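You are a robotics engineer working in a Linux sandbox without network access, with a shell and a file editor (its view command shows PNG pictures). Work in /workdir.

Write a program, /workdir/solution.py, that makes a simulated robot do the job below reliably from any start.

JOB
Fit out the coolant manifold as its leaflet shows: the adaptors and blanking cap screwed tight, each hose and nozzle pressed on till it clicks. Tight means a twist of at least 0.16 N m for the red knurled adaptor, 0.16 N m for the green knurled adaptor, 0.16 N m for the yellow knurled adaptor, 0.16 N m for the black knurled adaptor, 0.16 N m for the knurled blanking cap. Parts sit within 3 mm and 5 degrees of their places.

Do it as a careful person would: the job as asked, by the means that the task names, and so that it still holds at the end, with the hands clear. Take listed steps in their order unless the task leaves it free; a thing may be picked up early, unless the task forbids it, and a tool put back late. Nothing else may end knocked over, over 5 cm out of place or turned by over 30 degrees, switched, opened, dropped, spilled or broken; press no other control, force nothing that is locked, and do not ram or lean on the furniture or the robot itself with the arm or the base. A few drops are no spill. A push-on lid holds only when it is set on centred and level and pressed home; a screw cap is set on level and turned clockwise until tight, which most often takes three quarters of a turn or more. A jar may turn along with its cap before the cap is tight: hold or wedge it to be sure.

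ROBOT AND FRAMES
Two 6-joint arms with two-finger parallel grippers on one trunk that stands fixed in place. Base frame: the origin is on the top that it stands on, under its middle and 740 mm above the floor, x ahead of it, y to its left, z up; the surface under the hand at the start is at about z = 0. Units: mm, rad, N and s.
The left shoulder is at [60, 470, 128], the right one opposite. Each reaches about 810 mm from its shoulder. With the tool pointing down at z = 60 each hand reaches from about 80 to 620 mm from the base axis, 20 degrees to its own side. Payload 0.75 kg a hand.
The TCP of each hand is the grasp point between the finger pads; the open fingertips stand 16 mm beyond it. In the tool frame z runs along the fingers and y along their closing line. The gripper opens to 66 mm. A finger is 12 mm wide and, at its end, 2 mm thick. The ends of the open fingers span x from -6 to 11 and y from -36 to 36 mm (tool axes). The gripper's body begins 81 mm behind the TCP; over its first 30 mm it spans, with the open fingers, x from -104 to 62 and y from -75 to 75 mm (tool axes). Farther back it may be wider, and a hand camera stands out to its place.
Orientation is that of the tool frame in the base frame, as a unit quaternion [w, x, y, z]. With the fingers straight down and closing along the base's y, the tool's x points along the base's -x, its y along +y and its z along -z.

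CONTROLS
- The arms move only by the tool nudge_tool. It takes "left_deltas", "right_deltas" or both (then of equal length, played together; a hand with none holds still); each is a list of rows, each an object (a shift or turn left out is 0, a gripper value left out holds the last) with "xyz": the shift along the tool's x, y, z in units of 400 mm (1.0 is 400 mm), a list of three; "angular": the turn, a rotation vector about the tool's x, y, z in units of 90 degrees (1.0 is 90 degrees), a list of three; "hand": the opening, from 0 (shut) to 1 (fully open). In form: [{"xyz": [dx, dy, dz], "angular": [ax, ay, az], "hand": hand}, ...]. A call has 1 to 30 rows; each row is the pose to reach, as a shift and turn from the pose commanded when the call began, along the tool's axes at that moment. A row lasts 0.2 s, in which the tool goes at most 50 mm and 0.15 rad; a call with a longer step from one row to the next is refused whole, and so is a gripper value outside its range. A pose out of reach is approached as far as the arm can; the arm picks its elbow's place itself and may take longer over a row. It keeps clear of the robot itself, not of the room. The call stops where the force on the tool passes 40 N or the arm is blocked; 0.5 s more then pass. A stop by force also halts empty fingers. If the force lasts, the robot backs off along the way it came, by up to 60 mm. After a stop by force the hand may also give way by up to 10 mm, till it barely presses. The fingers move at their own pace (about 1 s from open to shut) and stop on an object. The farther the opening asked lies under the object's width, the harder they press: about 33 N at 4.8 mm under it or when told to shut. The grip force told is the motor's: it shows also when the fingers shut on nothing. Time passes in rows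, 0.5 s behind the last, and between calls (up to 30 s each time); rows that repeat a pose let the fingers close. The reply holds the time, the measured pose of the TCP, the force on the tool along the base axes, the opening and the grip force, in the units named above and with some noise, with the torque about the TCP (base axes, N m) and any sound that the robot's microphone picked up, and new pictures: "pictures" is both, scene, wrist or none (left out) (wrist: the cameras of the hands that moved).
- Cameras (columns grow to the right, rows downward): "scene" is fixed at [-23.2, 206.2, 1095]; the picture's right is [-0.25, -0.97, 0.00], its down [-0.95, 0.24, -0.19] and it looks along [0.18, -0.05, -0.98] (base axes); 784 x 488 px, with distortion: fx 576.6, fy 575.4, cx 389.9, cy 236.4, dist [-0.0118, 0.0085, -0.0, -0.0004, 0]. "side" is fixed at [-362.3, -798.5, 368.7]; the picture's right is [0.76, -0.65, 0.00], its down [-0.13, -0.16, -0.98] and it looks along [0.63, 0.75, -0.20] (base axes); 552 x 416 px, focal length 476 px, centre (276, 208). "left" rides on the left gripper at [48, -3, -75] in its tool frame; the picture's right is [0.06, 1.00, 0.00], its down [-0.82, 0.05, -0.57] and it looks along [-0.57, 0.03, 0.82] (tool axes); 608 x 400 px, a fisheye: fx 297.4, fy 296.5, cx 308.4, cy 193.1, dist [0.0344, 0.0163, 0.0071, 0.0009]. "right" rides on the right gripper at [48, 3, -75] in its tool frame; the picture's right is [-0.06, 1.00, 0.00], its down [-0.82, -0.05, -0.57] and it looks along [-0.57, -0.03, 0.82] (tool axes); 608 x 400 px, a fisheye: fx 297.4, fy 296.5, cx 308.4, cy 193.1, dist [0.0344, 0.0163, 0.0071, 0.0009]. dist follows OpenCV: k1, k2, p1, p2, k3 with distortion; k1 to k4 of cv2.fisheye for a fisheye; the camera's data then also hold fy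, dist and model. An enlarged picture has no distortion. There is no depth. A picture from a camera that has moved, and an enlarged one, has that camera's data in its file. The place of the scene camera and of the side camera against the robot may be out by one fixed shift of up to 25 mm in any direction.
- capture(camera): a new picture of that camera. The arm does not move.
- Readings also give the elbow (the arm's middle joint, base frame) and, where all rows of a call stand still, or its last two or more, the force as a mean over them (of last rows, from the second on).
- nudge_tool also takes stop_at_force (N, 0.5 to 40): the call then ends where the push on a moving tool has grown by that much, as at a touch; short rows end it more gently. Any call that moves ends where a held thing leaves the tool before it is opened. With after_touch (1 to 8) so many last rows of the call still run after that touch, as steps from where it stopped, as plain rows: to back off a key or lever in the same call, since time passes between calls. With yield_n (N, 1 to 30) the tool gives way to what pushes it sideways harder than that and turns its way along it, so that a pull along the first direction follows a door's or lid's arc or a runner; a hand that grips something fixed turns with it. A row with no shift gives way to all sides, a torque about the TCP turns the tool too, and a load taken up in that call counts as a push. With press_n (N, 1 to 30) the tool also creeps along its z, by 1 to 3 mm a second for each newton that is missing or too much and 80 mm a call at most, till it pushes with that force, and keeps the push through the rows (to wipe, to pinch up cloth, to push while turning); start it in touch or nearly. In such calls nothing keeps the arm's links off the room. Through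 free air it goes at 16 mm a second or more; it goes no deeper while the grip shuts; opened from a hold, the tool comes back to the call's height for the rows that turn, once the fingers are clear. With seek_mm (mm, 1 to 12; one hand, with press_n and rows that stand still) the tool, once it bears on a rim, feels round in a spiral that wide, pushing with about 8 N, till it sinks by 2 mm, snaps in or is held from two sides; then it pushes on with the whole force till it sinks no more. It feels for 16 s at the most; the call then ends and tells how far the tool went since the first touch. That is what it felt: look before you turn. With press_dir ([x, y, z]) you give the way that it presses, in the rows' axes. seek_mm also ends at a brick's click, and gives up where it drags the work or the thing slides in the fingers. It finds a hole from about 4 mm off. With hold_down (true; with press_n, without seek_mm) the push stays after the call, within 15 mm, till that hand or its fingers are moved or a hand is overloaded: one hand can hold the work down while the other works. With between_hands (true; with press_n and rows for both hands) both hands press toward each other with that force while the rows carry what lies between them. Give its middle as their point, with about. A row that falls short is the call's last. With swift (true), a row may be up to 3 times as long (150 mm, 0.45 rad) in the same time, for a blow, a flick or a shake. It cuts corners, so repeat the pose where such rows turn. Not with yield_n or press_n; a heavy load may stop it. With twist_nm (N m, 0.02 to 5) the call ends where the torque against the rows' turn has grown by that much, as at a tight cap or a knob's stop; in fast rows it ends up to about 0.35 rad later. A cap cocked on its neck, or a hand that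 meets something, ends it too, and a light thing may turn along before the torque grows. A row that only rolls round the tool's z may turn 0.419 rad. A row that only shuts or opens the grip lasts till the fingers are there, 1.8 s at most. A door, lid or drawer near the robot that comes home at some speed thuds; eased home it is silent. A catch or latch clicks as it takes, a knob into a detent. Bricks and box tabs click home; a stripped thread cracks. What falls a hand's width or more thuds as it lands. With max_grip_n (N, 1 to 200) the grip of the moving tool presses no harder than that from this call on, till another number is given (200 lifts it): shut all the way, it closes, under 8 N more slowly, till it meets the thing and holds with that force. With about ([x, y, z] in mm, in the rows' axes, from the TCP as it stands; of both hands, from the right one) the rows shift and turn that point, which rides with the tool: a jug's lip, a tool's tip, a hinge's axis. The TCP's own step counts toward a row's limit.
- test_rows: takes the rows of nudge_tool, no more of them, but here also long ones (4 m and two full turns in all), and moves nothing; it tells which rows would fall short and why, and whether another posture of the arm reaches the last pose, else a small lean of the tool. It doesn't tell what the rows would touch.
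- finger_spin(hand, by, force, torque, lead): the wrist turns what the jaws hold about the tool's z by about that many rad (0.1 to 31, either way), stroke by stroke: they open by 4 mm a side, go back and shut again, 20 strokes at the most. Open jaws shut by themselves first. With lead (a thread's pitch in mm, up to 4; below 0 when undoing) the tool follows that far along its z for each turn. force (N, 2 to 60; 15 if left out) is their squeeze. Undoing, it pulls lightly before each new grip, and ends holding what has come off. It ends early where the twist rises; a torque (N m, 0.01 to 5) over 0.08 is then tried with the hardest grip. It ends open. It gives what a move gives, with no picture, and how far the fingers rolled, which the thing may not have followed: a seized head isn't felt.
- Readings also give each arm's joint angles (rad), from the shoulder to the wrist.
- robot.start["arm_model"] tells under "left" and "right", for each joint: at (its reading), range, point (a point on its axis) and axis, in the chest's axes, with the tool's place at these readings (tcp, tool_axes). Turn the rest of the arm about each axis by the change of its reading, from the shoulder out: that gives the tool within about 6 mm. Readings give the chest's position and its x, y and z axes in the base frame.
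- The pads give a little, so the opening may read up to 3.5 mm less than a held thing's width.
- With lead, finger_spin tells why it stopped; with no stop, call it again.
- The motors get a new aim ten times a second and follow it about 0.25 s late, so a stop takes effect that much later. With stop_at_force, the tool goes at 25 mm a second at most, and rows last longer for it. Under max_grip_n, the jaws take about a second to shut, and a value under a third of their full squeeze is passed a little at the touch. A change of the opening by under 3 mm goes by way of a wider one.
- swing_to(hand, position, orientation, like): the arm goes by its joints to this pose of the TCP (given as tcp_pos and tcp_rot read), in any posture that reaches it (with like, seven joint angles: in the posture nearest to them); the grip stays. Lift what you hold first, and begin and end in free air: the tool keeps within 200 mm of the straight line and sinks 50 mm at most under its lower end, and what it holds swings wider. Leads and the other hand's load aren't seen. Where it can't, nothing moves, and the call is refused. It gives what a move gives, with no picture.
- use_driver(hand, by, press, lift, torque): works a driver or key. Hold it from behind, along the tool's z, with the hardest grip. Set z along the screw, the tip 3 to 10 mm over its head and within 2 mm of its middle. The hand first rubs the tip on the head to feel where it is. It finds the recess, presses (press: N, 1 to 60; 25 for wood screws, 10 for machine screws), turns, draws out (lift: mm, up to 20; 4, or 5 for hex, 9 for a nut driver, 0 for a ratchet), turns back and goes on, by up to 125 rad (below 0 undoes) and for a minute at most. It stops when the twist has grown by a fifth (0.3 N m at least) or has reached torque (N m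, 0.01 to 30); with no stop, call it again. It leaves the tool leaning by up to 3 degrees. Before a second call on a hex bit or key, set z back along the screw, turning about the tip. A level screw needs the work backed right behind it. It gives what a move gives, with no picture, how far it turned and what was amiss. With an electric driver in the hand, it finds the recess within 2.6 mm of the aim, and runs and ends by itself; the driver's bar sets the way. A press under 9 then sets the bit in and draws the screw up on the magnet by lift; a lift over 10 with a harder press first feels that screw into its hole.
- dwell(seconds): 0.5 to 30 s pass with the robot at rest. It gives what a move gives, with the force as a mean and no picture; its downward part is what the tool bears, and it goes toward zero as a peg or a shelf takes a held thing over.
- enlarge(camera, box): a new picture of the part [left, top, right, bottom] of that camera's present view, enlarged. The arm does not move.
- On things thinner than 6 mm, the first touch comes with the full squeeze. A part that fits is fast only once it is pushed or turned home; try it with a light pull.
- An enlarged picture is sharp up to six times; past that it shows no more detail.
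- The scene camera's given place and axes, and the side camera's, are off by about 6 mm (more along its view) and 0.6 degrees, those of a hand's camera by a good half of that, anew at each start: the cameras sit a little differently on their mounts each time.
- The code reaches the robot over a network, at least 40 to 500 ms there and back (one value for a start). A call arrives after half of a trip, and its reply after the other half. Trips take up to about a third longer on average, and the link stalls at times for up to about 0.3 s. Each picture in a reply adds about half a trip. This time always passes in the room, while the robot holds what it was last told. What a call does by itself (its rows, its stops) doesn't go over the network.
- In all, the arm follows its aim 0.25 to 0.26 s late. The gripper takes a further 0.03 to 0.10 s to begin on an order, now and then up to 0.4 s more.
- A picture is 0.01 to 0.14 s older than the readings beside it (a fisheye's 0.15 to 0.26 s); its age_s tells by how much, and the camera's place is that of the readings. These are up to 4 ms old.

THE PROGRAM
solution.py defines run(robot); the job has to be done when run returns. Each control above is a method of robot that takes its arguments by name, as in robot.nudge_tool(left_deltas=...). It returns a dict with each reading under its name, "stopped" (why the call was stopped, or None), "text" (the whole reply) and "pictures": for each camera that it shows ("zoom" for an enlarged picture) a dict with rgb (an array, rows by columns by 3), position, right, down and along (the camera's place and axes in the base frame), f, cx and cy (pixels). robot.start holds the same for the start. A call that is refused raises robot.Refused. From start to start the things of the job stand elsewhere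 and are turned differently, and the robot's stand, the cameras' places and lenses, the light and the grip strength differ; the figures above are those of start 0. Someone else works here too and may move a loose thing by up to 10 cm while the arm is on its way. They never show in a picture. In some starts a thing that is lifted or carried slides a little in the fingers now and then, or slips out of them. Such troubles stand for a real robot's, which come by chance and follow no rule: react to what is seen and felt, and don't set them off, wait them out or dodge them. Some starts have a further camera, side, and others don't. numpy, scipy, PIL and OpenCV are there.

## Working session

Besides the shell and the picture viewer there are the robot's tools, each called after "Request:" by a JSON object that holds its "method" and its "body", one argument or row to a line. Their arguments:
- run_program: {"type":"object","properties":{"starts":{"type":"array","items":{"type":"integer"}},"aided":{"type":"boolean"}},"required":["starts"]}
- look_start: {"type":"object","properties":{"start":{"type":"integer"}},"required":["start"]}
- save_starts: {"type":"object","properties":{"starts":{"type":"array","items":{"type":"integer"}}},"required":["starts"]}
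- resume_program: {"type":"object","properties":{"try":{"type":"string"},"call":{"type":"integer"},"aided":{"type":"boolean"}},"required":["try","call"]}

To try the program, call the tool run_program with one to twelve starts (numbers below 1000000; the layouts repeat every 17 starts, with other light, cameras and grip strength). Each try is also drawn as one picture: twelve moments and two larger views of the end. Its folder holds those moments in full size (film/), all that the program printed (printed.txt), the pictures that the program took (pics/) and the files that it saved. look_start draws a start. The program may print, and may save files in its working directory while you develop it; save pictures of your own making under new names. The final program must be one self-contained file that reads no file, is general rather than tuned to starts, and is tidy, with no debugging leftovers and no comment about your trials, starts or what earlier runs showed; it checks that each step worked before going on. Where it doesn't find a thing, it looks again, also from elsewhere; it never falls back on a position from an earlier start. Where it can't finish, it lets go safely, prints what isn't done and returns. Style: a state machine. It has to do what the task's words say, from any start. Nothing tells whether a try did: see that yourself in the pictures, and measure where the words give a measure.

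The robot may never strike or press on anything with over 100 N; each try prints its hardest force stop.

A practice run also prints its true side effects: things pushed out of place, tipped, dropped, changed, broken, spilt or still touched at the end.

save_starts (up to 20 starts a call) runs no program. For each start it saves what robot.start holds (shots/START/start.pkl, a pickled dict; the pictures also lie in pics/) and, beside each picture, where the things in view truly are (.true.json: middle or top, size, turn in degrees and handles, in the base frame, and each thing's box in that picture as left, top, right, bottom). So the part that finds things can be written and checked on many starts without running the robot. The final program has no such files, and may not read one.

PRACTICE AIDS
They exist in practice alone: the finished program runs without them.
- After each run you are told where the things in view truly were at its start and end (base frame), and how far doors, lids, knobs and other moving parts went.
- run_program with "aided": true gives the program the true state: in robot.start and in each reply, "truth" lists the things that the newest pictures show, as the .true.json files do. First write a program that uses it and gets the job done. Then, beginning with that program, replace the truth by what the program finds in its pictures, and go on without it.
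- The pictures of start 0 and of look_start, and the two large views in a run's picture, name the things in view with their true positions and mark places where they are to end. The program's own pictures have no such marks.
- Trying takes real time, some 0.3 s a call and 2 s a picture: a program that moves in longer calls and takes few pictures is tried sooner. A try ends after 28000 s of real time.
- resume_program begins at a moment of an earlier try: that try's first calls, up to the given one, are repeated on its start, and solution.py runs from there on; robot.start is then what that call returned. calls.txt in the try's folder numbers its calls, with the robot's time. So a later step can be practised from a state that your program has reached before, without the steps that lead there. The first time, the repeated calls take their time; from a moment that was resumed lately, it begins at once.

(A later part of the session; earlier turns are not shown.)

```bash
cd /workdir; cat src/70_job.py
```

```text
# ---------------------------------------------------------------- the job

# Views of the bench for each hand's camera: x, y, z, yaw and pitch in degrees.
TOURS = {
    "left": [(230, 330, 190, 0, 0), (360, 300, 190, -30, 10), (300, 170, 190, -90, 0),
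             (230, 90, 180, 0, 5), (380, 110, 170, -170, 0), (170, 170, 190, -110, 0)],
    "right": [(200, -250, 240, 0, 0), (330, -170, 210, 10, 10), (280, -130, 190, 90, 0),
              (230, -50, 180, 0, 5), (370, -110, 170, 170, 0), (170, -150, 190, 110, 0), (250, -390, 270, 0, 0)],
}
STROKE = 5.2
SNUG_TWIST, TIGHT_TWIST, FULL_TWIST = 0.15, 0.19, 0.32  # as read, in N m: the wrist's friction is in them
MISS_SHIFTS = [(0, 0), (0, 0), (2.2, 0), (-2.2, 0), (0, 2.2), (0, -2.2), (4, 0), (-4, 0)]
MOST_TRIES, MOST_SEARCHES, MOST_STROKES, MOST_TROUBLES = 8, 2, 12, 40

State = enum.Enum("State", "SURVEY CHOOSE REPRESS APPROACH GRASP CARRY SET_DOWN SEAT SNAP SCREW VERIFY RECOVER "
                           "FINISH DONE")


def support(picture, part):
    """How much of a part's outline should be in a picture, and the share of this that is there."""
    seen = Sighting(picture, part.shape, part.pose, part)
    return (len(seen.points) / seen.whole * min(seen.scale, 1), seen.support()) if seen else (0.0, 0.0)


class Job:
    """The state machine; each state is the method of its name, which returns the next state."""

    def __init__(self, robot):
        self.link = Link(robot)
        self.bench = Bench(self.link)
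        self.arm = self.part = self.pick = self.put = None
        self.parked, self.troubles, self.troubles_in_hand = set(), 0, 0
        self.clicks_before, self.last_column, self.suspects, self.unclicked = 0, 0, None, 0

    def run(self):
        state = State.SURVEY
        while state is not State.DONE:
            try:
                state = getattr(self, state.name.lower())()
            except Trouble as trouble:
                print(f"{state.name.lower()}, {self.part.name if self.part else 'no part'}: {trouble}")
                self.troubles += 1
                state = (State.DONE if state is State.FINISH else
                         State.RECOVER if self.troubles < MOST_TROUBLES else State.FINISH)
        for part in self.bench.parts.values():
            if part.status != "fitted":
                print(f"Not done: the {part.name} is {part.status}, not fitted.")
        if self.unclicked + max(self.open_joints, 0):
            print("Not done: a hose or a nozzle is in its place, but wasn't heard to click on for good.")

    # ---- what the states share

    @property
    def load(self):
        return self.part if self.part and self.part.status == "held" else None

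    @property
    def clicked_on(self):
        return [part for part in self.bench.parts_that_are("fitted") if part.level]

    @property
    def open_joints(self):
        """How many of the hoses and nozzles in place have popped off their carriers again."""
        return len(self.clicked_on) - self.link.clicks + self.link.pops

    def shoot(self, camera):
        return self.link.call("capture", camera=camera)["pictures"][camera]

    def route(self, arm, goal):
        load = self.load.local.apply(self.load.shape.skin) if self.load and arm is self.arm else NO_LOAD
        return Planner(self.bench).route(arm, arm.joints.reading, goal, arm.opening, load)

    def park(self, arm):
        if arm in self.parked:
            return
        rest, start = arm.reach(tool_down(vec(270, 450 * arm.side, 300), 0)), arm.joints.reading
        blind = [arm.raised(start, max(300 - arm.tool.pose.p[2], 0)), rest]
        arm.travel(self.bench.manifold and self.route(arm, rest) or blind)
        self.parked.add(arm)

    def go(self, arm, tool):
        """Bring one hand to a pose through free air, with the other one parked."""
        for other in self.bench.arms:
            if other is not arm:
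                self.park(other)
        self.arm, goal = arm, arm.reach(tool)
        route = self.route(arm, goal)
        if route is None:
            self.park(arm)
            route = self.route(arm, goal)
        if route is None:
            raise Trouble("there is no clear way")
        self.parked.discard(arm)
        arm.travel(route)

    def look(self):
        picture = self.arm.picture(self.shoot(self.arm.name))
        self.bench.absorb(picture)
        return picture

    def look_at_load(self):
        """Find the part in the fingers, where it may have slid or swung."""
        arm, part = self.arm, self.part
        if arm.opening < 6:
            raise Trouble("it has left the fingers")
        slide = np.r_[arm.tool.pose.R[2] * (X + Z), 0, 0, 0]
        swing = 1.5 * DEG * np.r_[np.cross(Y, part.local.p - CONTACT), Y]
        for doubt in (1, 5):
            self.bench.estimate.loosen(part.block, doubt * np.array([slide, swing]))
            self.bench.estimate.loosen(part.block, doubt * spread(0.1, (0.3, 0.3, 0)))
            if support(self.look(), part)[1] > 0.45:
                return
        raise Trouble("it can't be made out in the fingers")

    def scene_shots(self):
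        """The scene camera's picture, and enlargements that cover the work area."""
        shot = self.shoot("scene")
        corners = Lens(shot).project(camera_pose(shot).local(grid((30, 600), (-480, 450), [0])))
        size = np.array(shot["rgb"].shape[1::-1])
        tile = size * 3 // 8
        low = np.clip(corners.min(0), 0, size - tile)
        high = np.clip(corners.max(0) - tile, low, size - tile)
        counts = np.ceil((high - low) / (tile - 6)).astype(int) + 1
        origins = grid(*map(np.linspace, low, high, counts)).astype(int)
        boxes = np.hstack([origins, origins + tile]).tolist()
        return [shot] + [self.link.call("enlarge", camera="scene", box=box)["pictures"]["zoom"] for box in boxes]

    def tour(self, arm, extra_yaw):
        """Pictures from all over one arm's side of the bench; a view that is in the way is taken from higher up."""
        pictures = []
        self.arm = arm
        arm.grip(FULL_OPENING)
        for *place, yaw, pitch in TOURS[arm.name]:
            planner = Planner(self.bench)
            for rise in (0, 50, 100):
                tool = tool_down(vec(*place) + Z * rise, yaw * DEG + extra_yaw, pitch * DEG)
                reading = arm.solve(tool, 0.05)
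                if reading is not None and planner.clearance(arm, reading, FULL_OPENING)[0] > 22:
                    self.go(arm, tool)
                    pictures.append(self.look())
                    break
        return pictures

    def release(self, rise):
        """Let go of the part and draw the hand up off it."""
        self.arm.grip(loose_opening(self.part))
        self.arm.lift(max(rise, self.bench.top(self.part) + 34 - self.arm.tool.pose.p[2]))

    # ---- the states

    def survey(self):
        """Look over the whole bench, calibrate on what is seen, and find every part that isn't fitted."""
        bench = self.bench
        for arm in bench.arms:
            self.park(arm)
        top = bench.scene_picture(self.scene_shots())
        if not bench.manifold:
            bench.find_fixtures([top])
            bench.absorb(top)
            bench.find_parts([top], (RED, GREEN, ORANGE))
        bench.absorb(top)
        extra_yaw = 0.6 * max(part.searches for part in bench.parts.values() if part.status != "fitted")
        pictures = [top] + [picture for arm in bench.arms for picture in self.tour(arm, extra_yaw * arm.side)]
        bench.refit(pictures)
        bench.find_fixtures(pictures)
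        for part in bench.parts_that_are("loose"):
            part.status = "lost"
        bench.find_parts(pictures)
        bench.refit(pictures)
        for part in bench.parts.values():
            part.searches = part.searches + 1 if part.status == "lost" else 0
        return State.CHOOSE

    def choose(self):
        """Take the leaflet's steps in order, the lowest part first, and clear away what is in the way."""
        bench, planner = self.bench, Planner(self.bench)
        self.part, self.troubles_in_hand = None, 0
        if any(part.searches < MOST_SEARCHES for part in bench.parts_that_are("lost")):
            return State.SURVEY
        if self.open_joints > 0 and self.suspects != []:
            return State.REPRESS
        self.unclicked += max(self.open_joints, 0)
        self.link.pops -= self.open_joints
        self.suspects = None
        movable = [part for part in bench.parts_that_are("loose", "seated") if part.tries < MOST_TRIES]
        due = [part for part in movable if bench.is_due(part)]
        if not due:
            return State.FINISH
        part = min(due, key=lambda part: (part.level, part.tries // 4, bench.seat_pose(part).p[2] // 8,
                                          part.shape.height * (part.level == 1), planner.fitter(part).name))
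        if part.status == "seated":
            part.tries += 1
            self.part, self.pick = part, planner.regrip(part) if part.level else None
            self.put = self.pick
            return State.APPROACH if self.pick else State.CHOOSE if part.level else State.SCREW
        others = sorted((other for other in movable if other is not part and other.status == "loose"),
                        key=lambda other: np.linalg.norm(other.middle - part.middle))
        early = [other for other in others if other.tries < 2 and planner.gets_hemmed_in(other)]
        in_the_way = planner.in_the_way(part) if part.level == 0 else []
        neighbours = [other for other in others if np.linalg.norm(other.middle - part.middle) < 90]
        for candidate in early + ([other for other in others if other in in_the_way] if in_the_way
                                  else [part] + neighbours):
            self.pick, self.put = planner.plan(candidate, aside=candidate is not part)
            if self.pick:
                self.part = candidate
                candidate.tries += 1
                return State.APPROACH
        part.tries += 1
        return State.CHOOSE

    def repress(self):
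        """Something has popped off: press the parts of the stack last worked on, and then those next to it."""
        if self.suspects is None:
            near = sorted((part for part in self.clicked_on if abs(part.column - self.last_column) <= 1),
                          key=lambda part: (part.column != self.last_column, -part.level))
            own_hose = [part for part in near if part.column == self.last_column and part.level == 1]
            self.suspects = own_hose * 2 * (self.open_joints == 1) + near + own_hose * 3
        part = self.suspects.pop(0)
        self.pick = self.put = Planner(self.bench).regrip(part) if part.status == "fitted" else None
        if not self.pick:
            return State.CHOOSE
        self.part = part
        return State.APPROACH

    def approach(self):
        """Come down over the part, looking on the way whether everything is still where it was."""
        arm, part, pick = self.pick.arm, self.part, self.pick
        self.go(arm, pick.start)
        arm.grip(pick.opening)
        for near in (False, True):
            tool = tool_for(pick.tool, pick.local, part.pose)
            arm.settle(arm.above(tool, 18) if near else tool.shifted(Z * pick.rise), 1.5)
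            self.bench.estimate.loosen(part.block, spread((1, 1, 0), 0))
            picture = self.look()
            for other in self.bench.parts_that_are("loose"):
                visible, share = support(picture, other)
                if share < 0.25 and visible > 0.7 or other is part and share < 0.4 and visible > 0.2:
                    raise Trouble(f"the {other.name} isn't where it was")
        return State.GRASP

    def grasp(self):
        arm, part, pick = self.arm, self.part, self.pick
        tool = tool_for(pick.tool, pick.local, part.pose)
        if all(arm.lower(tool) > 3 for _ in range(2)):
            raise Trouble("the fingers met something")
        arm.settle(tool, 0.7)
        arm.grip(0)
        if not pick.hold.width - 6 < arm.opening < 2 * part.shape.radius + 3:
            raise Trouble("the fingers didn't close on it")
        self.clicks_before = self.link.clicks
        if part.status != "loose":
            return State.SNAP
        local = arm.tool.pose.inverse() @ part.pose
        lean = np.arctan2(local.axis[0], local.axis[2])
        part.place(Pose(local.p * (X + Z), turn(Y * lean)), spread((0.7, 0.3, 0.6), (0.7, 1, 0)), arm.tool)
        part.status, part.turned = "held", 0.0
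        arm.lift(pick.rise)
        self.look_at_load()
        return State.CARRY

    def carry(self):
        """Take the part to its carrier if this grip allows that, else to an open place on the bench."""
        arm, part, planner = self.arm, self.part, Planner(self.bench)
        self.put = (self.put.onto_carrier and self.troubles_in_hand == 0 and planner.fit(arm, part, part.local)
                    or planner.set_down(arm, part, part.local))
        if not self.put:
            raise Trouble("there is no place for it")
        self.go(arm, self.put.start)
        self.look_at_load()
        return State.SEAT if self.put.onto_carrier else State.SET_DOWN

    def set_down(self):
        arm, part, put = self.arm, self.part, self.put
        tool = tool_for(put.tool, part.local, put.target)
        arm.settle(arm.above(tool, 14), 4)
        arm.lower(tool.shifted(-Z * 6), unsteered=np.inf)
        pose = part.pose
        upright = angle(pose.axis, Z) < 45 * DEG
        self.bench.set_down(part, Pose(pose.p * (X + Y)) if upright else pose, 4)
        self.release(put.rise)
        if support(self.look(), part)[1] < 0.4:
            raise Trouble("it didn't stay where it was set down")
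        return State.CHOOSE

    def seat(self):
        """Lower the part over its carrier; if it stays up on the rim, lift it, look again and aim beside."""
        arm, part, put = self.arm, self.part, self.put

        def tool(height, shift=(0, 0)):
            seat = Pose(self.bench.seat_pose(part).p)
            sideways = np.cross(Z, put.tool.R[:, 1]) * shift[0] + put.tool.R[:, 1] * shift[1]
            return tool_for(put.tool, part.local, seat).shifted(Z * height + sideways)

        def lower(shift):
            return arm.lower(tool(-4, shift), part.local.p, unsteered=part.overlap + 4) - 4

        self.last_column = part.column
        arm.settle(tool(put.rise), 3)
        for shift in MISS_SHIFTS:
            arm.settle(arm.above(tool(0), part.overlap + 14), 2)
            self.look_at_load()
            arm.settle(arm.above(tool(0, shift), part.overlap + 12), 0.6, part.local.p)
            if lower(shift) < 0.6 * part.overlap or self.link.clicks > self.clicks_before:
                break
            low = arm.tool.pose.p[2]
            arm.lift(27)
            if part.level == 0 and arm.tool.pose.p[2] < low + 13:  # the thread holds it already
                lower(shift)
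                break
        else:
            raise Trouble("it won't go over its carrier")
        if part.level:
            return State.SNAP
        self.bench.set_on(part)
        self.release(put.rise)
        return State.VERIFY

    def snap(self):
        """Press the part down till it clicks."""
        arm, part = self.arm, self.part
        for force in (8, 12, 17):
            if self.link.clicks == self.clicks_before:
                arm.nudge([{}] * 10, press_n=force, press_dir=(arm.tool.pose.R.T @ -Z).tolist())
        if self.load and self.link.clicks == self.clicks_before:
            arm.lift(45)
            raise Trouble("it didn't click on")
        arm.relax()
        self.bench.fit_on(part)
        self.release(self.put.rise)
        return State.VERIFY

    def screw(self):
        """Run the part down its thread in quick strokes, and tighten it in slow ones."""
        part, arm = self.part, Planner(self.bench).fitter(self.part)
        port = self.bench.carrier(part)

        def tool(height):
            pose = tool_down(port.pose.apply(Z * (PORT.height - part.overlap + height)), 0)
            roll = arm.joints.inverse(pose)[5] - arm.joints.offsets[5]
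            return pose @ Pose(np.zeros(3), turn(Z * (-STROKE / 2 - roll)))

        self.go(arm, tool(68))
        arm.grip(loose_opening(part) + 4)
        arm.settle(tool(68), 1.5)
        self.look()
        snug, twists = False, []
        for _ in range(MOST_STROKES):
            arm.settle(tool(18 - THREAD_LENGTH * min(part.turned / THREAD_TURN, 1)), 0.9)
            arm.grip(0)
            if not 20 < arm.opening < 29:
                raise Trouble("the fingers didn't close on it")
            before, free_turn = arm.joints.reading[5], THREAD_TURN - 0.6 - part.turned
            try:
                if snug or free_turn < 0.5:
                    twists.append(self.tighten())
                    snug = twists[-1] > SNUG_TWIST
                else:
                    snug = self.run_down(min(free_turn, STROKE))
            finally:
                part.turned += arm.joints.reading[5] - before
            if twists and max(twists) > TIGHT_TWIST + 0.1 / len(twists) and part.turned > 0.85 * THREAD_TURN:
                self.bench.fit_on(part)
                self.release(48)
                return State.VERIFY
            arm.grip(loose_opening(part))
            arm.roll(before - arm.joints.reading[5])
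        raise Trouble("it doesn't get tight")

    def run_down(self, by):
        """One quick stroke, the first with a light push; True if the twist stopped it."""
        push = {"press_n": 3} if self.part.turned < 1 else {}
        stopped = self.arm.roll(by, twist_nm=SNUG_TWIST, **push)["stopped"]
        if stopped and "torque" not in stopped:
            raise Trouble(stopped)
        if stopped or push:
            self.arm.relax()
        return bool(stopped)

    def tighten(self):
        """One stroke in small steps, as a stop on torque would spring back; returns the twist that it reached."""
        arm, twists, held = self.arm, np.zeros(1), 0.0
        start = arm.tool.pose.p
        while (held < FULL_TWIST and (twists > SNUG_TWIST).sum() < 7 and arm.joints.reading[5] < STROKE / 2
               and np.linalg.norm(arm.tool.pose.p - start) < 5):
            twists = np.append(twists, arm.twist(0.1 if twists.max() > SNUG_TWIST else 0.2))
            held = np.sort(twists)[-2]
        return held

    def verify(self):
        """See the part stand on its carrier, with the hand off it."""
        part = self.part
        visible, share = support(self.look(), part)
        if visible > 0.2 and share < 0.35:
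            part.status = "lost"
            raise Trouble("it isn't on its carrier")
        return State.SCREW if part.status == "seated" else State.CHOOSE

    def recover(self):
        """Set a held part down; otherwise free the hand and look over the bench again."""
        arm, part = self.arm, self.part
        if arm and arm not in self.parked:
            if self.load and arm.opening > 6 and self.troubles_in_hand < 3:
                self.troubles_in_hand += 1
                arm.lift(20)
                return State.CARRY
            self.let_go()
            arm.lift(70)
        if part and part.status != "fitted":
            part.place(part.pose, spread(3, 2))
            part.status = "lost"
        self.part = None
        return State.SURVEY

    def let_go(self):
        """Open the fingers, after lowering what they hold onto whatever is beneath it."""
        arm = self.arm
        if self.load and arm.opening > 6:
            arm.lower(arm.tool.pose.shifted(-Z * (self.load.pose.apply(self.load.shape.skin)[:, 2].min() + 3)))
        if arm.opening < 34:
            arm.grip(40)

    def finish(self):
        if self.arm and self.arm not in self.parked:
            self.let_go()
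            self.arm.lift(40)
        for arm in self.bench.arms:
            self.park(arm)
        return State.DONE


def run(robot):
    Job(robot).run()
```

```bash
cd /workdir; cat src/50_bench.py
```

```text
# ---------------------------------------------------------------- finding things

WORK_AREA = vec(30, -400), vec(600, 440)
ON_BENCH = spread((200, 200, 0), (0, 0, 10))


def template_peaks(pictures, colour, height, template, count=1, near_y=None):
    """Where a template, turned a little either way, best fits this colour in the plan view of any picture."""
    xs, ys = np.arange(40, 660, 2.0), np.arange(-540, 480, 2.0)
    points = grid(xs, ys, [height]).reshape(len(xs), len(ys), 3)
    local = grid(np.arange(-150, 151, 2), np.arange(-250, 251, 2), [0])
    yaws, poses = np.arange(-20, 21, 2) * DEG, []
    scores = np.zeros((len(yaws), len(xs), len(ys)), np.float32)
    for picture in pictures:
        seen = np.array([picture.sees(row) for row in points])
        plan = np.float32(seen * (colour.likeness(sample(picture.lab, picture.project(points))) - 0.25))
        for yaw, best in zip(yaws, scores):
            inside, around = (cv2.filter2D(plan, -1, np.float32(mask / mask.sum()).reshape(151, -1),
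                                           borderType=cv2.BORDER_CONSTANT) for mask in template(local @ turn(Z * yaw)))
            np.maximum(best, (inside - around) * (inside > 0.05), out=best)
    if near_y is not None:
        scores[:, :, abs(ys - near_y) > 200] = 0
    for _ in range(count):
        k, i, j = np.unravel_index(scores.argmax(), scores.shape)
        if scores[k, i, j] > 0.3:
            poses.append(Pose(vec(xs[i], ys[j], 0), turn(Z * yaws[k])))
        scores[:, :, abs(ys - ys[j]) < 110] = 0
    return poses


def block_template(block):
    def template(points):
        distance = block.distance(points + block.middle)
        return distance < 0, (distance > 2) & (distance < 12)
    return template


def ports_template(points):
    nearest = np.clip(np.round(points[:, 1] / PORT_PITCH), -2, 2) * PORT_PITCH
    distance = np.hypot(points[:, 0], points[:, 1] - nearest)
    return distance < 8, (distance > 12) & (distance < 18)


def leaflet_template(points):
    x, y = points[:, 0], abs(points[:, 1])
    return (x > 0) & (x < 24) & (y < 210), (x > -20) & (x < 24) & (y < 235) & ((x < 0) | (y > 215))


def roundness(light, seen):
    """How strongly a plan view has edges in all directions round each place."""
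    gx, gy = cv2.Sobel(light, -1, 1, 0) / 8, cv2.Sobel(light, -1, 0, 1) / 8
    keep = cv2.erode(seen.astype(np.uint8), np.ones((3, 3))) / np.maximum(np.hypot(gx, gy), 8)
    xx, xy, yy = (cv2.GaussianBlur(a * b * keep ** 2, (0, 0), 3.2) for a, b in ((gx, gx), (gx, gy), (gy, gy)))
    return np.sqrt(np.maximum((xx + yy) / 2 - np.hypot((xx - yy) / 2, xy), 0))


def sightings(part, pose, pictures):
    return [seen for seen in (Sighting(picture, part.shape, pose, part) for picture in pictures) if seen]


def scan(part, pose, pictures, shifts):
    """The best of these shifts over the bench for a pose, with its score."""
    total, weights = np.zeros(len(shifts)), 0.3
    for seen in sightings(part, pose, pictures):
        pixels = seen.picture.project(seen.middle + shifts) - seen.picture.project(seen.middle)
        weight = min(seen.scale, 1.5) * len(seen.points) / seen.whole
        total, weights = total + weight * seen.scores(pixels, 1.5 * seen.scale), weights + weight
    return total.max() / weights, pose.shifted(shifts[total.argmax()])


def best_views(spot, pictures):
    probe = spot + grid([-8, 8], [-8, 8], [0, 10])
    worth = [picture.sees(probe).mean() * min(picture.lens.focal[0] / np.linalg.norm(spot - picture.pose.p), 1.4)
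             for picture in pictures]
    return [pictures[k] for k in np.argsort(worth)[::-1][:7] if worth[k] > 0.15]


class Match:
    """A pose for a part, refined against several pictures, and how well they bear it out."""

    def __init__(self, part, pose, pictures, sigma):
        shape, correction = part.shape, np.zeros(6)
        centred = Pose(pose.apply(shape.middle), pose.R)
        for reach in (3, 2, 2, 1.5, 1.2):
            h, b = np.diag(sigma ** -2), -correction / sigma ** 2
            for seen in sightings(part, pose, pictures):
                about = twist_map(-seen.middle)
                h_twist, b_twist = seen.equations(*seen.find_edges(reach), 0.6 * reach)
                h, b = h + about.T @ h_twist @ about, b + about.T @ b_twist
            correction += np.linalg.solve(h, b)
            pose = centred.moved(correction) @ Pose(-shape.middle)
        self.part, self.shape, self.pose = part, shape, pose
        seen = sightings(part, pose, pictures)
        weights = np.array([min(s.scale, 1.5) * len(s.points) for s in seen])
        self.views = sum(len(s.points) / s.whole for s in seen)
        self.support = weights @ [s.support() for s in seen] / weights.sum() if seen else 0.0
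        rarity = np.interp(angle(pose.axis, Z) / DEG, [5, 10, 125, 150], [0, 0.05, 0.05, 0.15])
        self.evidence = (self.support - 0.4 - rarity) * np.mean([s.whole for s in seen]) ** 0.3 if seen else -1.0

    def overlaps(self, other):
        core = self.pose.apply(self.shape.spheres[0])
        return other.shape.distance(other.pose.local(core)).min() < 1


class Bench:
    """Everything on the bench, as the pictures have shown it."""

    def __init__(self, link):
        self.estimate = Estimate()
        self.arms = [Arm(link, self.estimate, name) for name in ("left", "right")]
        self.scene_camera = self.manifold = self.wheel_board = self.leaflet = None
        self.ports, self.boards, self.pegs, self.labels, self.fixtures = [], [], [], [], []
        self.fixtures += self.fixed_on(Frame(self.estimate, Pose(np.zeros(3)), np.zeros(6)), ON_ROBOT_STAND)
        self.parts = {name: Part(self.estimate, name, column, level)
                      for column, (_, stack) in enumerate(LEAFLET) for level, name in enumerate(stack)}

    @staticmethod
    def fixed_on(parent, entries):
        return [Fixed(shape, Pose(place), parent) for shape, place in entries]

    def parts_that_are(self, *statuses):
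        return [part for part in self.parts.values() if part.status in statuses]

    def carrier(self, part):
        """The port or the part that a part goes onto."""
        return self.parts[LEAFLET[part.column][1][part.level - 1]] if part.level else self.ports[part.column]

    def is_due(self, part):
        return part.level == 0 or self.carrier(part).status == "fitted"

    def seat(self, part, screwed=0.0):
        """A part's pose on its carrier, in the carrier's frame."""
        return Pose(Z * (self.carrier(part).shape.height - part.overlap - screwed))

    def seat_pose(self, part):
        return self.carrier(part).pose @ self.seat(part)

    def as_fitted(self, part):
        """A part's shape at the place where it is to end."""
        if part.level:
            return Fixed(part.shape, self.seat(part), self.as_fitted(self.carrier(part)))
        return Fixed(part.shape, self.seat(part, THREAD_LENGTH), self.carrier(part))

    def top(self, part):
        """The height of a part's top, with whatever is fitted on it."""
        stack = [part] + [other for other in self.parts_that_are("fitted") if other.parent is part]
        return max(each.pose.apply(each.shape.skin)[:, 2].max() for each in stack)

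    def solids(self):
        return self.fixtures + self.boards + self.pegs + self.parts_that_are("loose", "seated", "fitted")

    def things(self):
        return self.solids() + self.labels + self.parts_that_are("held")

    def scene_picture(self, shots):
        view = top_view(shots)
        if self.scene_camera is None:
            self.scene_camera = Frame(self.estimate, camera_pose(view), spread(18, 0.6))
        picture = Picture(view, self.scene_camera)
        picture.robot_spheres = [arm.spheres() for arm in self.arms]
        return picture

    def absorb(self, picture):
        """Fit the model to a picture, old or new."""
        for thing in self.boards + self.parts_that_are("loose"):
            self.estimate.loosen(thing.block, spread((0.15, 0.15, 0), 0))
        things, arm = self.things(), picture.arm
        if arm:
            reading = arm.joints.reading
            arm.recall(picture)
            self.estimate.loosen(arm.joints.block, np.full(6, 0.02 * DEG))
            things += [arm.fingers] * (picture.opening > FULL_OPENING - 1)
        absorb(self.estimate, picture, things)
        if arm:
            arm.joints.reading = reading

    def refit(self, pictures):
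        """Go over pictures again, now that their poses are roughly known."""
        self.estimate.cov *= 4
        for picture in pictures:
            self.absorb(picture)

    def find_fixtures(self, pictures):
        """Enter the manifold, the boards and the leaflets, as far as they are missing and the pictures show them."""
        if not self.manifold:
            for pose in template_peaks(pictures, BRASS, 44, ports_template):
                self.add_manifold(pose)
        if len(self.boards) < 2:
            for pose in template_peaks(pictures, BEIGE, 12, block_template(BOARD), count=2):
                if all(abs(pose.p[1] - board.pose.p[1]) > 110 for board in self.boards):
                    self.boards.append(Thing(self.estimate, BOARD, pose, ON_BENCH))
                    self.pegs += self.fixed_on(self.boards[-1], ON_BOARD)
        if not self.wheel_board:
            for pose in template_peaks(pictures, BROWN, 12, block_template(WHEEL_BOARD)):
                self.wheel_board = board = Thing(self.estimate, WHEEL_BOARD, pose, ON_BENCH)
                self.fixtures += [board, Fixed(SHEET, WHEEL_SHEET_EDGE @ SHEET_LEAN, board)]
                self.fixtures += self.fixed_on(board, ON_WHEEL_BOARD)
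        if self.manifold and not self.leaflet:
            for pose in template_peaks(pictures, PAPER, 2, leaflet_template, near_y=self.manifold.pose.p[1]):
                self.leaflet = Fixed(SHEET, self.manifold.pose.inverse() @ pose @ SHEET_LEAN, self.manifold)
                self.fixtures.append(self.leaflet)

    def add_manifold(self, pose):
        self.manifold = Thing(self.estimate, MANIFOLD, pose, ON_BENCH)
        for k, (colour, _) in enumerate(LEAFLET):
            y = (2 - k) * PORT_PITCH
            self.ports.append(Thing(self.estimate, PORT, Pose(vec(0, y, MANIFOLD.height)),
                                    spread((0.1, 0.3, 0), 0), self.manifold))
            if colour:
                self.labels.append(Fixed(Label(colour), Pose(vec(-20.5, y, 17)), self.manifold))
        self.fixtures += [self.manifold] + self.ports + self.fixed_on(self.manifold, ON_MANIFOLD)

    def floor(self, point):
        """The height of what a part at this point would stand on."""
        on_board = any(board.shape.distance(board.pose.local(vec(*point[:2], 6))) < 0 for board in self.boards)
        return BOARD.height if on_board else 0.0

    def spots(self, colour, pictures):
        """Free places where the pictures show this colour or, for grey, anything round; the clearest first."""
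        xs, ys = (np.arange(low, high, 3.0) for low, high in zip(*WORK_AREA))
        points = grid(xs, ys, [12]).reshape(len(xs), len(ys), 3)
        total, weights = 0, 0.2
        for picture in pictures:
            seen = np.array([picture.sees(row) for row in points])
            lab = sample(picture.lab, picture.project(points))
            shown = (2 * roundness(lab[..., 0], seen) if colour is GREY
                     else cv2.GaussianBlur(colour.likeness(lab), (0, 0), 1.5))
            nearness = picture.lens.focal[0] / np.linalg.norm(points - picture.pose.p, axis=-1)
            weight = seen * np.minimum(nearness, 1.2) ** 2
            total, weights = total + weight * shown, weights + weight
        presence = total / weights
        for thing in self.fixtures + self.parts_that_are("loose", "seated", "fitted"):
            presence *= thing.shape.distance(thing.pose.local(points)) > 3
        spots = []
        while presence.max() > 0.2 and len(spots) < 12:
            spots.append(points[np.unravel_index(presence.argmax(), presence.shape)])
            presence[np.linalg.norm(points - spots[-1], axis=-1) < 24] = 0
        return spots

    def resting(self, shape, spot, axis):
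        """The pose in which a shape with this axis lies with its middle over a spot."""
        foot = spot - axis * shape.height / 2
        return Pose(vec(*foot[:2], self.floor(spot) + shape.depth(axis)), align(Z, axis))

    def match(self, part, spot, pictures, toppled):
        """The best pose of a part near a spot: upright, or else leaning, lying or upside down."""
        shape, steps = part.shape, np.arange(-14, 15, 2.0)
        if not toppled:
            poses = [Pose(vec(*spot[:2], z)) for z in {self.floor(spot + 14 * heading(a)) for a in range(6)}]
            poses = [scan(part, pose, pictures, grid(steps, steps, [0]))[1] for pose in poses]
            return max((Match(part, pose, pictures, spread((6, 6, 1), 1)) for pose in poses),
                       key=lambda match: match.evidence)
        slants = [(25, 8), (90, 24 if shape.height > 55 else 12)]
        slants += [(108, 12)] * ("nozzle" in part.name) + [(179, 1)] * (shape.height < 40)
        tried = []
        for slant, count in slants:
            for yaw in np.arange(count) * 2 * np.pi / count:
                axis = heading(yaw) * np.sin(slant * DEG) + Z * np.cos(slant * DEG)
                shifts = grid(steps * max(1.0, shape.height / 45), steps, [0]) @ turn(Z * yaw).T
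                tried.append(scan(part, self.resting(shape, spot, axis), pictures[:4], shifts))
        tried.sort(key=lambda entry: -entry[0])
        return max((Match(part, pose, pictures, spread((6, 6, 4), 12)) for _, pose in tried[:5]),
                   key=lambda match: match.evidence)

    def find_parts(self, pictures, colours=(RED, GREEN, ORANGE, YELLOW, BLUE, BLACK, GREY)):
        """Look for the lost parts, also where they last were and on their carriers."""
        for colour in colours:
            lost = [part for part in self.parts_that_are("lost") if part.shape.colour is colour]
            if not lost or not self.manifold:
                continue
            for picture in pictures:
                picture.put_in_view(self.things())
            spots = self.spots(colour, pictures)
            options = {part: [Match(part, pose, best_views(pose.apply(part.shape.middle), pictures), spread(3, 3))
                              for pose in [part.pose] + [self.seat_pose(part)] * (part.tries > 0)] for part in lost}
            for toppled in (False, True):
                for spot in spots:
                    views = best_views(spot, pictures)
                    for part in lost:
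                        options[part].append(self.match(part, spot, views, toppled))
                chosen = self.assign(options)
                sure = [match for match in chosen if match.support > 0.82]
                spots = [spot for spot in spots
                         if all(match.shape.distance(match.pose.local(spot)) > 10 for match in sure)]
                spots = spots[:3 * (len(lost) - len(sure))]
            for match in chosen:
                self.set_down(match.part, match.pose, 200)
                match.part.match = match

    def assign(self, options):
        """The set of matches, one to a part at most and none in another's place, with the most evidence."""
        shortlists, taken = [], self.fixtures + self.parts_that_are("loose", "seated", "fitted")
        for part, matches in options.items():
            fair = [match for match in matches if match.support > 0.5 and match.views > 0.6
                    and not any(match.overlaps(other) for other in taken if other is not self.carrier(part))]
            shortlists.append(sorted(fair, key=lambda match: -match.evidence)[:6] + [None])
        sets = [[match for match in choice if match] for choice in itertools.product(*shortlists)]
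        sets.sort(key=lambda chosen: -sum(match.evidence for match in chosen))
        return next(chosen for chosen in sets
                    if not any(a.overlaps(b) for a, b in itertools.combinations(chosen, 2)))

    def set_down(self, part, pose, doubt):
        """Enter a part as standing free; one that is nearly upright stands flat, or sits on its carrier."""
        part.status, upright = "loose", angle(pose.axis, Z) < 7 * DEG
        floors = [z for z in (0, BOARD.height) if abs(pose.p[2] - z) < 3]
        if upright and floors:
            foot = pose.apply(part.shape.middle)
            part.place(Pose(vec(*foot[:2], floors[0])), spread((doubt, doubt, 0.2), (0.2, 0.2, 0)))
        elif upright and self.is_due(part) and np.linalg.norm(pose.p - self.seat_pose(part).p + 2 * Z) < 5:
            self.set_on(part)
        else:
            sunk = max(part.shape.depth(pose.axis) - pose.p[2], 0)
            part.place(pose.shifted(Z * sunk), spread((doubt, doubt, 1.5), 6))

    def set_on(self, part):
        part.status = "seated"
        part.place(self.seat(part), spread(1, 2), self.carrier(part))

    def fit_on(self, part):
        screwed = 0.0 if part.level else THREAD_LENGTH
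        part.status = "fitted"
        part.place(self.seat(part, screwed), spread((0.3, 0.3, 0.3 + screwed / 4), 0.5), self.carrier(part))
```

```bash
cd /workdir; cat src/10_geometry.py src/20_shapes.py
```

```text
"""Fit out the coolant manifold as its leaflet shows.

The program keeps a model of the bench that it fits to every picture it takes.
The same fit calibrates the cameras and the arms' joint readings.  A state machine
then takes the parts in the leaflet's order: it finds each one, stands it up or
hands it over by way of the bench where that is needed, fits it and checks it.

Units are mm, rad and N, in the base frame unless a name says otherwise.
"""
import enum
import functools
import heapq
import itertools

import cv2
import numpy as np
from scipy.spatial.transform import Rotation

X, Y, Z = np.eye(3)
DEG = np.pi / 180


# ---------------------------------------------------------------- geometry

def vec(*values):
    return np.array(values, float)


def unit(v):
    return v / np.maximum(np.linalg.norm(v, axis=-1, keepdims=True), 1e-12)


def turn(rotvec):
    return cv2.Rodrigues(np.asarray(rotvec, float))[0]


def rotvec(matrix):
    return Rotation.from_matrix(matrix).as_rotvec()


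def angle(a, b):
    return np.arctan2(np.linalg.norm(np.cross(a, b)), np.dot(a, b))


def align(a, b):
    """The smallest rotation that takes direction a to direction b."""
    axis = np.cross(a, b)
    if np.linalg.norm(axis) < 1e-9:
        axis = np.cross(a, X if abs(a[0]) < 0.9 else Y)
    return turn(unit(axis) * angle(a, b))


def skew(v):
    return np.array([[0, -v[2], v[1]], [v[2], 0, -v[0]], [-v[1], v[0], 0]])


def heading(yaw):
    return vec(np.cos(yaw), np.sin(yaw), 0)


def wrap(a):
    return (a + np.pi) % (2 * np.pi) - np.pi


def ramp(value, zero, one):
    return np.clip((value - zero) / (one - zero), 0, 1)


def circle(radius, spacing):
    count = int(2 * np.pi * radius / spacing) + 4
    return np.arange(count) * 2 * np.pi / count


def grid(*axes):
    return np.stack(np.meshgrid(*axes, indexing="ij"), -1).reshape(-1, len(axes)).astype(float)


class Pose:
    """A rigid placement: origin p and axes R."""

    def __init__(self, p, R=np.eye(3)):
        self.p, self.R = np.array(p, float), R

    def __matmul__(self, other):
        return Pose(self.p + self.R @ other.p, self.R @ other.R)

    @property
    def axis(self):
        return self.R[:, 2]

    def inverse(self):
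        return Pose(-self.R.T @ self.p, self.R.T)

    def apply(self, points):
        return points @ self.R.T + self.p

    def local(self, points):
        return (points - self.p) @ self.R

    def shifted(self, shift):
        return Pose(self.p + shift, self.R)

    def moved(self, twist):
        """Shifted by twist[:3] and turned about its own origin by twist[3:]."""
        return Pose(self.p + twist[:3], turn(twist[3:]) @ self.R)


def tool_down(p, yaw, pitch=0.0):
    """Fingers down, the camera looking towards yaw; pitch swings the fingers that way."""
    return Pose(p, turn(Z * yaw) @ turn(Y * (np.pi - pitch)))


def tool_for(tool, local, target):
    """A tool pose changed as little as it takes to bring a round part, at local in the tool, to target."""
    now = tool @ local
    swing = align(now.axis, target.axis)
    return Pose(target.p + swing @ (tool.p - now.p), swing @ tool.R)


def axis_frame(p, axis):
    """A pose whose z is this axis and whose y is level."""
    return Pose(p, turn(Z * np.arctan2(axis[1], axis[0])) @ turn(Y * angle(axis, Z)))
# ---------------------------------------------------------------- shapes

class Colour:
    """A surface colour: its Lab contrast against the bench, and whether that can change sign."""

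    def __init__(self, contrast, either_way=False, hue_width=25):
        self.contrast, self.hue_width = vec(*contrast), hue_width * DEG
        self.probe = np.append(self.contrast / (0.5 * self.contrast @ self.contrast), either_way)

    def likeness(self, lab):
        """How far (0 to 1) white-balanced Lab pixels look like this colour."""
        light, chroma = lab[..., 0], np.hypot(lab[..., 1], lab[..., 2])
        if self.contrast[0] < 0:
            return ramp(light, 34, 24) * ramp(chroma, 11, 6)
        if self.contrast[0] > 0:
            return ramp(light, 58, 70) * ramp(chroma, 9, 5)
        hue = np.arctan2(lab[..., 2], lab[..., 1]) - np.arctan2(self.contrast[2], self.contrast[1])
        full = np.linalg.norm(self.contrast)
        return (ramp(abs(wrap(hue)), self.hue_width, 0.6 * self.hue_width)
                * ramp(chroma, 0.35 * full, 0.7 * full))


RED = Colour((0, 40, 26), hue_width=15)
GREEN = Colour((0, -32, 20))
YELLOW = Colour((0, 1, 52), hue_width=15)
ORANGE = Colour((0, 42, 50), hue_width=13)
BLUE = Colour((0, 10, -46))
BRASS = Colour((0, 4, 36))
BEIGE = Colour((0, -4, 14))
BROWN = Colour((0, 11, 24), hue_width=18)
BLACK = Colour((-28, 0, 0))
GREY = Colour((18, 0, 0), either_way=True)
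PAPER = Colour((25, 0, 0))


def line_edges(lines, eye, spacing):
    """Points, normals and colour probes along straight edges (start, end, outward, probe)."""
    rows = [np.zeros((0, 10))]
    for start, end, outward, probe in lines:
        count = int(np.linalg.norm(end - start) / spacing) + 1
        points = start + np.outer((np.arange(count) + 0.5) / count, end - start)
        normals = unit(np.cross(points - eye, end - start))
        normals *= np.sign(normals @ outward)[:, None]
        rows.append(np.hstack([points, normals, np.tile(probe, (count, 1))]))
    return np.vstack(rows)


class Lathe:
    """A solid of revolution: its (z, radius) profile from the foot up, and a bore or rim that shows on top."""
    spacing = 1.5

    def __init__(self, profile, colour=None, ring=0.0, steel_from=np.inf):
        self.z, self.r = np.array(profile, float).T
        self.colour, self.ring, self.steel_from, self.outlines = colour, ring, steel_from, {}
        self.height, self.radius = float(self.z[-1]), float(self.r.max())
        self.middle = Z * self.height / 2
        self.size = np.hypot(self.height / 2, self.radius)
        levels = np.linspace(4, self.height - 4, min(int(self.height / 6) + 1, 24))
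        self.spheres = np.outer(levels, Z), self.radius_at(levels)
        around = np.array([heading(a) for a in np.arange(10) * np.pi / 5])
        self.skin = np.vstack([around * self.radius_at(z) + Z * z for z in
                               np.linspace(0, self.height, int(self.height / 9) + 2)])

    def radius_at(self, z):
        return np.interp(z, self.z, self.r)

    def distance(self, points):
        z = points[..., 2]
        side = np.hypot(points[..., 0], points[..., 1]) - self.radius_at(z)
        end = np.maximum(-z, z - self.height)
        return np.hypot(np.maximum(side, 0), np.maximum(end, 0)) + np.minimum(np.maximum(side, end), 0)

    def depth(self, axis):
        """How far the solid reaches below its foot's centre when its axis points along axis."""
        return np.max(self.r * np.hypot(axis[0], axis[1]) - self.z * axis[2])

    def edges(self, eye):
        sight = eye - self.middle
        key = round(angle(sight, Z) / (3 * DEG) - 0.5), round(4 * np.log(np.linalg.norm(sight)))
        if key not in self.outlines:
            slant = (key[0] + 0.5) * 3 * DEG
            self.outlines[key] = self.outline(
                self.middle + np.exp(key[1] / 4) * vec(np.sin(slant), 0, np.cos(slant)))
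        spin = Pose(np.zeros(3), turn(Z * np.arctan2(eye[1], eye[0])))
        return transform_edges(self.outlines[key], spin)

    def outline(self, eye):
        """The silhouette and the ring on the top face, from an eye in the x-z plane."""
        z, r = np.r_[0, self.z, self.height], np.r_[0, self.r, 0]
        length = np.hypot(np.diff(z), np.diff(r))
        out, up = np.diff(z) / length, -np.diff(r) / length
        rows = []
        for i in range(1, len(length)):
            facing = out[i] * r[i] - up[i] * (eye[2] - z[i])
            if abs(facing) < abs(out[i] * eye[0]):
                count = int(length[i] / self.spacing) + 1
                rows += [(z[i] + t * (z[i + 1] - z[i]), r[i] + t * (r[i + 1] - r[i]),
                          side * np.arccos(facing / (out[i] * eye[0])), out[i], up[i])
                         for t in (np.arange(count) + 0.5) / count for side in (-1, 1)]
            if out[i - 1] * up[i] > up[i - 1] * out[i]:
                for a in circle(r[i], self.spacing):
                    below, above = (out[k] * (eye[0] * np.cos(a) - r[i]) + up[k] * (eye[2] - z[i])
                                    for k in (i - 1, i))
                    if below * above < 0:
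                        w = below / (below - above)
                        rows.append((z[i], r[i], a, out[i - 1] + w * (out[i] - out[i - 1]),
                                     up[i - 1] + w * (up[i] - up[i - 1])))
        z, r, a, out, up = np.array(rows).T
        points = np.stack([r * np.cos(a), r * np.sin(a), z], 1)
        normals = unit(np.stack([out * np.cos(a), out * np.sin(a), up], 1))
        rays = (points + 0.35 * normals)[:, None] + unit(points - eye)[:, None] * np.arange(-60, 60, 0.7)[:, None]
        edges = np.hstack([points, normals, np.where(z[:, None] > self.steel_from, GREY.probe, self.colour.probe)])
        edges = edges[(self.distance(rays) > 0).all(1)]
        if self.ring and eye[2] - self.height > 0.1 * (14 - self.ring) * eye[0] + 20:
            radial = np.array([heading(a) for a in circle(self.ring, self.spacing)])
            points = radial * self.ring + Z * self.height
            normals = unit(np.cross(points - eye, np.cross(radial, Z)))
            normals *= -np.sign((normals * radial).sum(1))[:, None]
            edges = np.vstack([edges, np.hstack([points, normals, np.tile(self.colour.probe, (len(points), 1))])])
        return edges


class Block:
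    """A box standing on its origin; pictures are matched to its outline, or on bare metal to its top face."""
    spacing = 6.0

    def __init__(self, half_x, half_y, height, colour=None):
        self.half, self.colour, self.height = vec(half_x, half_y, height / 2), colour, height
        self.middle, self.size = Z * height / 2, np.linalg.norm(self.half)
        self.skin = self.middle + self.half * grid(*[(-1, 1)] * 3)

    def distance(self, points):
        gap = abs(points - self.middle) - self.half
        return np.linalg.norm(np.maximum(gap, 0), axis=-1) + np.minimum(gap.max(-1), 0)

    def hides(self, eye, points):
        with np.errstate(divide="ignore", invalid="ignore"):
            cuts = [(self.middle + side * self.half - eye) / (points - eye) for side in (-1, 1)]
        enter, leave = np.minimum(*cuts).max(-1), np.maximum(*cuts).min(-1)
        return (enter < leave) & (enter > 0) & (enter < 1 - 2 / np.linalg.norm(points - eye, axis=-1))

    def edges(self, eye):
        lines = []
        for out, along in ((X, Y), (-X, Y), (Y, X), (-Y, X)):
            level = -Z if eye @ out > self.half @ abs(out) and not self.colour.probe[3] else Z
            ends = [self.middle + self.half * (out + level + side * along) for side in (-1, 1)]
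            lines.append((*ends, out + 0.5 * level, self.colour.probe))
        return line_edges(lines, eye, self.spacing)


class Label:
    """A colour patch on the face of the manifold that looks towards -x."""
    spacing, middle, size = 2.0, np.zeros(3), 16.0

    def __init__(self, colour):
        self.colour = colour

    def edges(self, eye):
        half = vec(0, 12, 11)
        lines = [(half * (out - along), half * (out + along), out, self.colour.probe)
                 for out, along in ((Z, Y), (-Z, Y), (Y, Z), (-Y, Z))]
        return line_edges(lines if unit(eye)[0] < -0.25 else [], eye, self.spacing)


class OpenFingers:
    """The edges of the fully open fingers that the hand's camera sees against the bench."""
    spacing, middle, size, colour = 2.0, np.zeros(3), 40.0, BLACK

    @classmethod
    def edges(cls, eye):
        near_tip, far_tip, far_root = vec(7.57, 32.85, 16.17), vec(-1.4, 32.65, 15.58), vec(-22.6, 38.3, -46.1)
        back_tip, back_root = vec(8.6, 33.6, 15.7), vec(14.2, 45.1, -11.6)
        lines = [(near_tip, far_tip, -Y), (far_tip, far_root, -Y), (back_tip, back_root, Y)]
        return line_edges([(a * flip, b * flip, out * flip, BLACK.probe) for a, b, out in lines
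                           for flip in (vec(1, 1, 1), vec(1, -1, 1))], eye, cls.spacing)


def transform_edges(edges, pose):
    return np.hstack([pose.apply(edges[:, :3]), edges[:, 3:6] @ pose.R.T, edges[:, 6:]])


def ball(centre, start, end):
    return [(z, np.sqrt(7.33 ** 2 - (z - centre) ** 2)) for z in np.linspace(start, end, 6)]


def adaptor(colour):
    return Lathe([(0, 13), (16.5, 13), (18, 11.5), (18.01, 8.3), (20.5, 5)] + ball(25.9, 21, 31), colour,
                 ring=0 if colour is BLACK else 3.7)


def hose(links):
    profile = []
    for z in np.arange(links) * HOSE_LINK:
        profile += [(z + (z > 0), 10.75), (z + 8.4, 10.75), (z + 11.3, 9.5), (z + HOSE_LINK, 4.6)]
    return Lathe(profile + ball(z + 20.6, z + 18.3, z + 25.5), BLUE, ring=3.7)


def nozzle(colour, spout, **details):
    return Lathe([(0, 10.75), (14, 10.75)] + spout, colour, **details)


HOSE_LINK = 17.55
SHAPES = {
    "red adaptor": adaptor(RED),
    "green adaptor": adaptor(GREEN),
    "yellow adaptor": adaptor(YELLOW),
    "black adaptor": adaptor(BLACK),
    "blanking cap": Lathe([(0, 13), (17, 13), (18, 12.3)], GREY, ring=12.3),
    "longest hose": hose(5),
    "long hose": hose(4),
    "medium hose": hose(3),
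    "short hose": hose(2),
    "cone nozzle": nozzle(ORANGE, [(36, 3.2)]),
    "needle nozzle": nozzle(BLACK, [(24, 2.4), (24.01, 2), (50, 2)], steel_from=24),
    "flare nozzle": nozzle(YELLOW, [(19.5, 6.9), (36, 14)], ring=11.4),
    "stub nozzle": nozzle(GREY, [(24, 6.9)], ring=4.4),
}

# The leaflet: for each port, from the manifold's +y end, its label and its parts from the bottom up.
LEAFLET = [
    (RED, ["red adaptor", "longest hose", "cone nozzle"]),
    (GREEN, ["green adaptor", "medium hose", "needle nozzle"]),
    (None, ["blanking cap"]),
    (YELLOW, ["yellow adaptor", "short hose", "flare nozzle"]),
    (BLACK, ["black adaptor", "long hose", "stub nozzle"]),
]
PORT_PITCH = 54.0
THREAD_LENGTH, THREAD_TURN = 4.2, 6 * np.pi
MANIFOLD = Block(20.3, 135, 35, GREY)
PORT = Lathe([(0, 9.4), (7.5, 9.4), (7.51, 5.5), (17.5, 5.5)], BRASS)
BOARD = Block(120, 57.5, 12, BEIGE)
WHEEL_BOARD = Block(125, 80, 12, BROWN)

# Things that are only kept clear of, each with its place on what carries it.
ON_ROBOT_STAND = [(Lathe([(0, 50), (40, 50), (41, 40), (90, 36), (500, 20)]), (0, 0, 0))]
ON_ROBOT_STAND += [(Lathe([(0, 110), (130, 105)]), (60, y, 0)) for y in (-470, 470)]
ON_MANIFOLD = [(Block(13, 8, 26), (33, 0, 0)), (Block(12, 11, 6), (32, 100, 0)), (Block(12, 11, 6), (32, -100, 0))]
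ON_BOARD = [(Lathe([(0, 7), (7, 7)]), (x, y, 12)) for x in (-90, -30, 30, 90) for y in (-30, 30)]
ON_WHEEL_BOARD = [(Block(110, 62, 60), (0, 0, 0)), (Lathe([(0, 32), (70, 32), (71, 20), (200, 20)]), (84, 38, 0))]
SHEET = Block(40, 215, 300)  # a leaflet on its stand, placed from the middle of its front edge
SHEET_LEAN = Pose(np.zeros(3), turn(Y * 26 * DEG)) @ Pose(vec(40, 0, 0))
WHEEL_SHEET_EDGE = Pose(vec(155, -187, 0))
```

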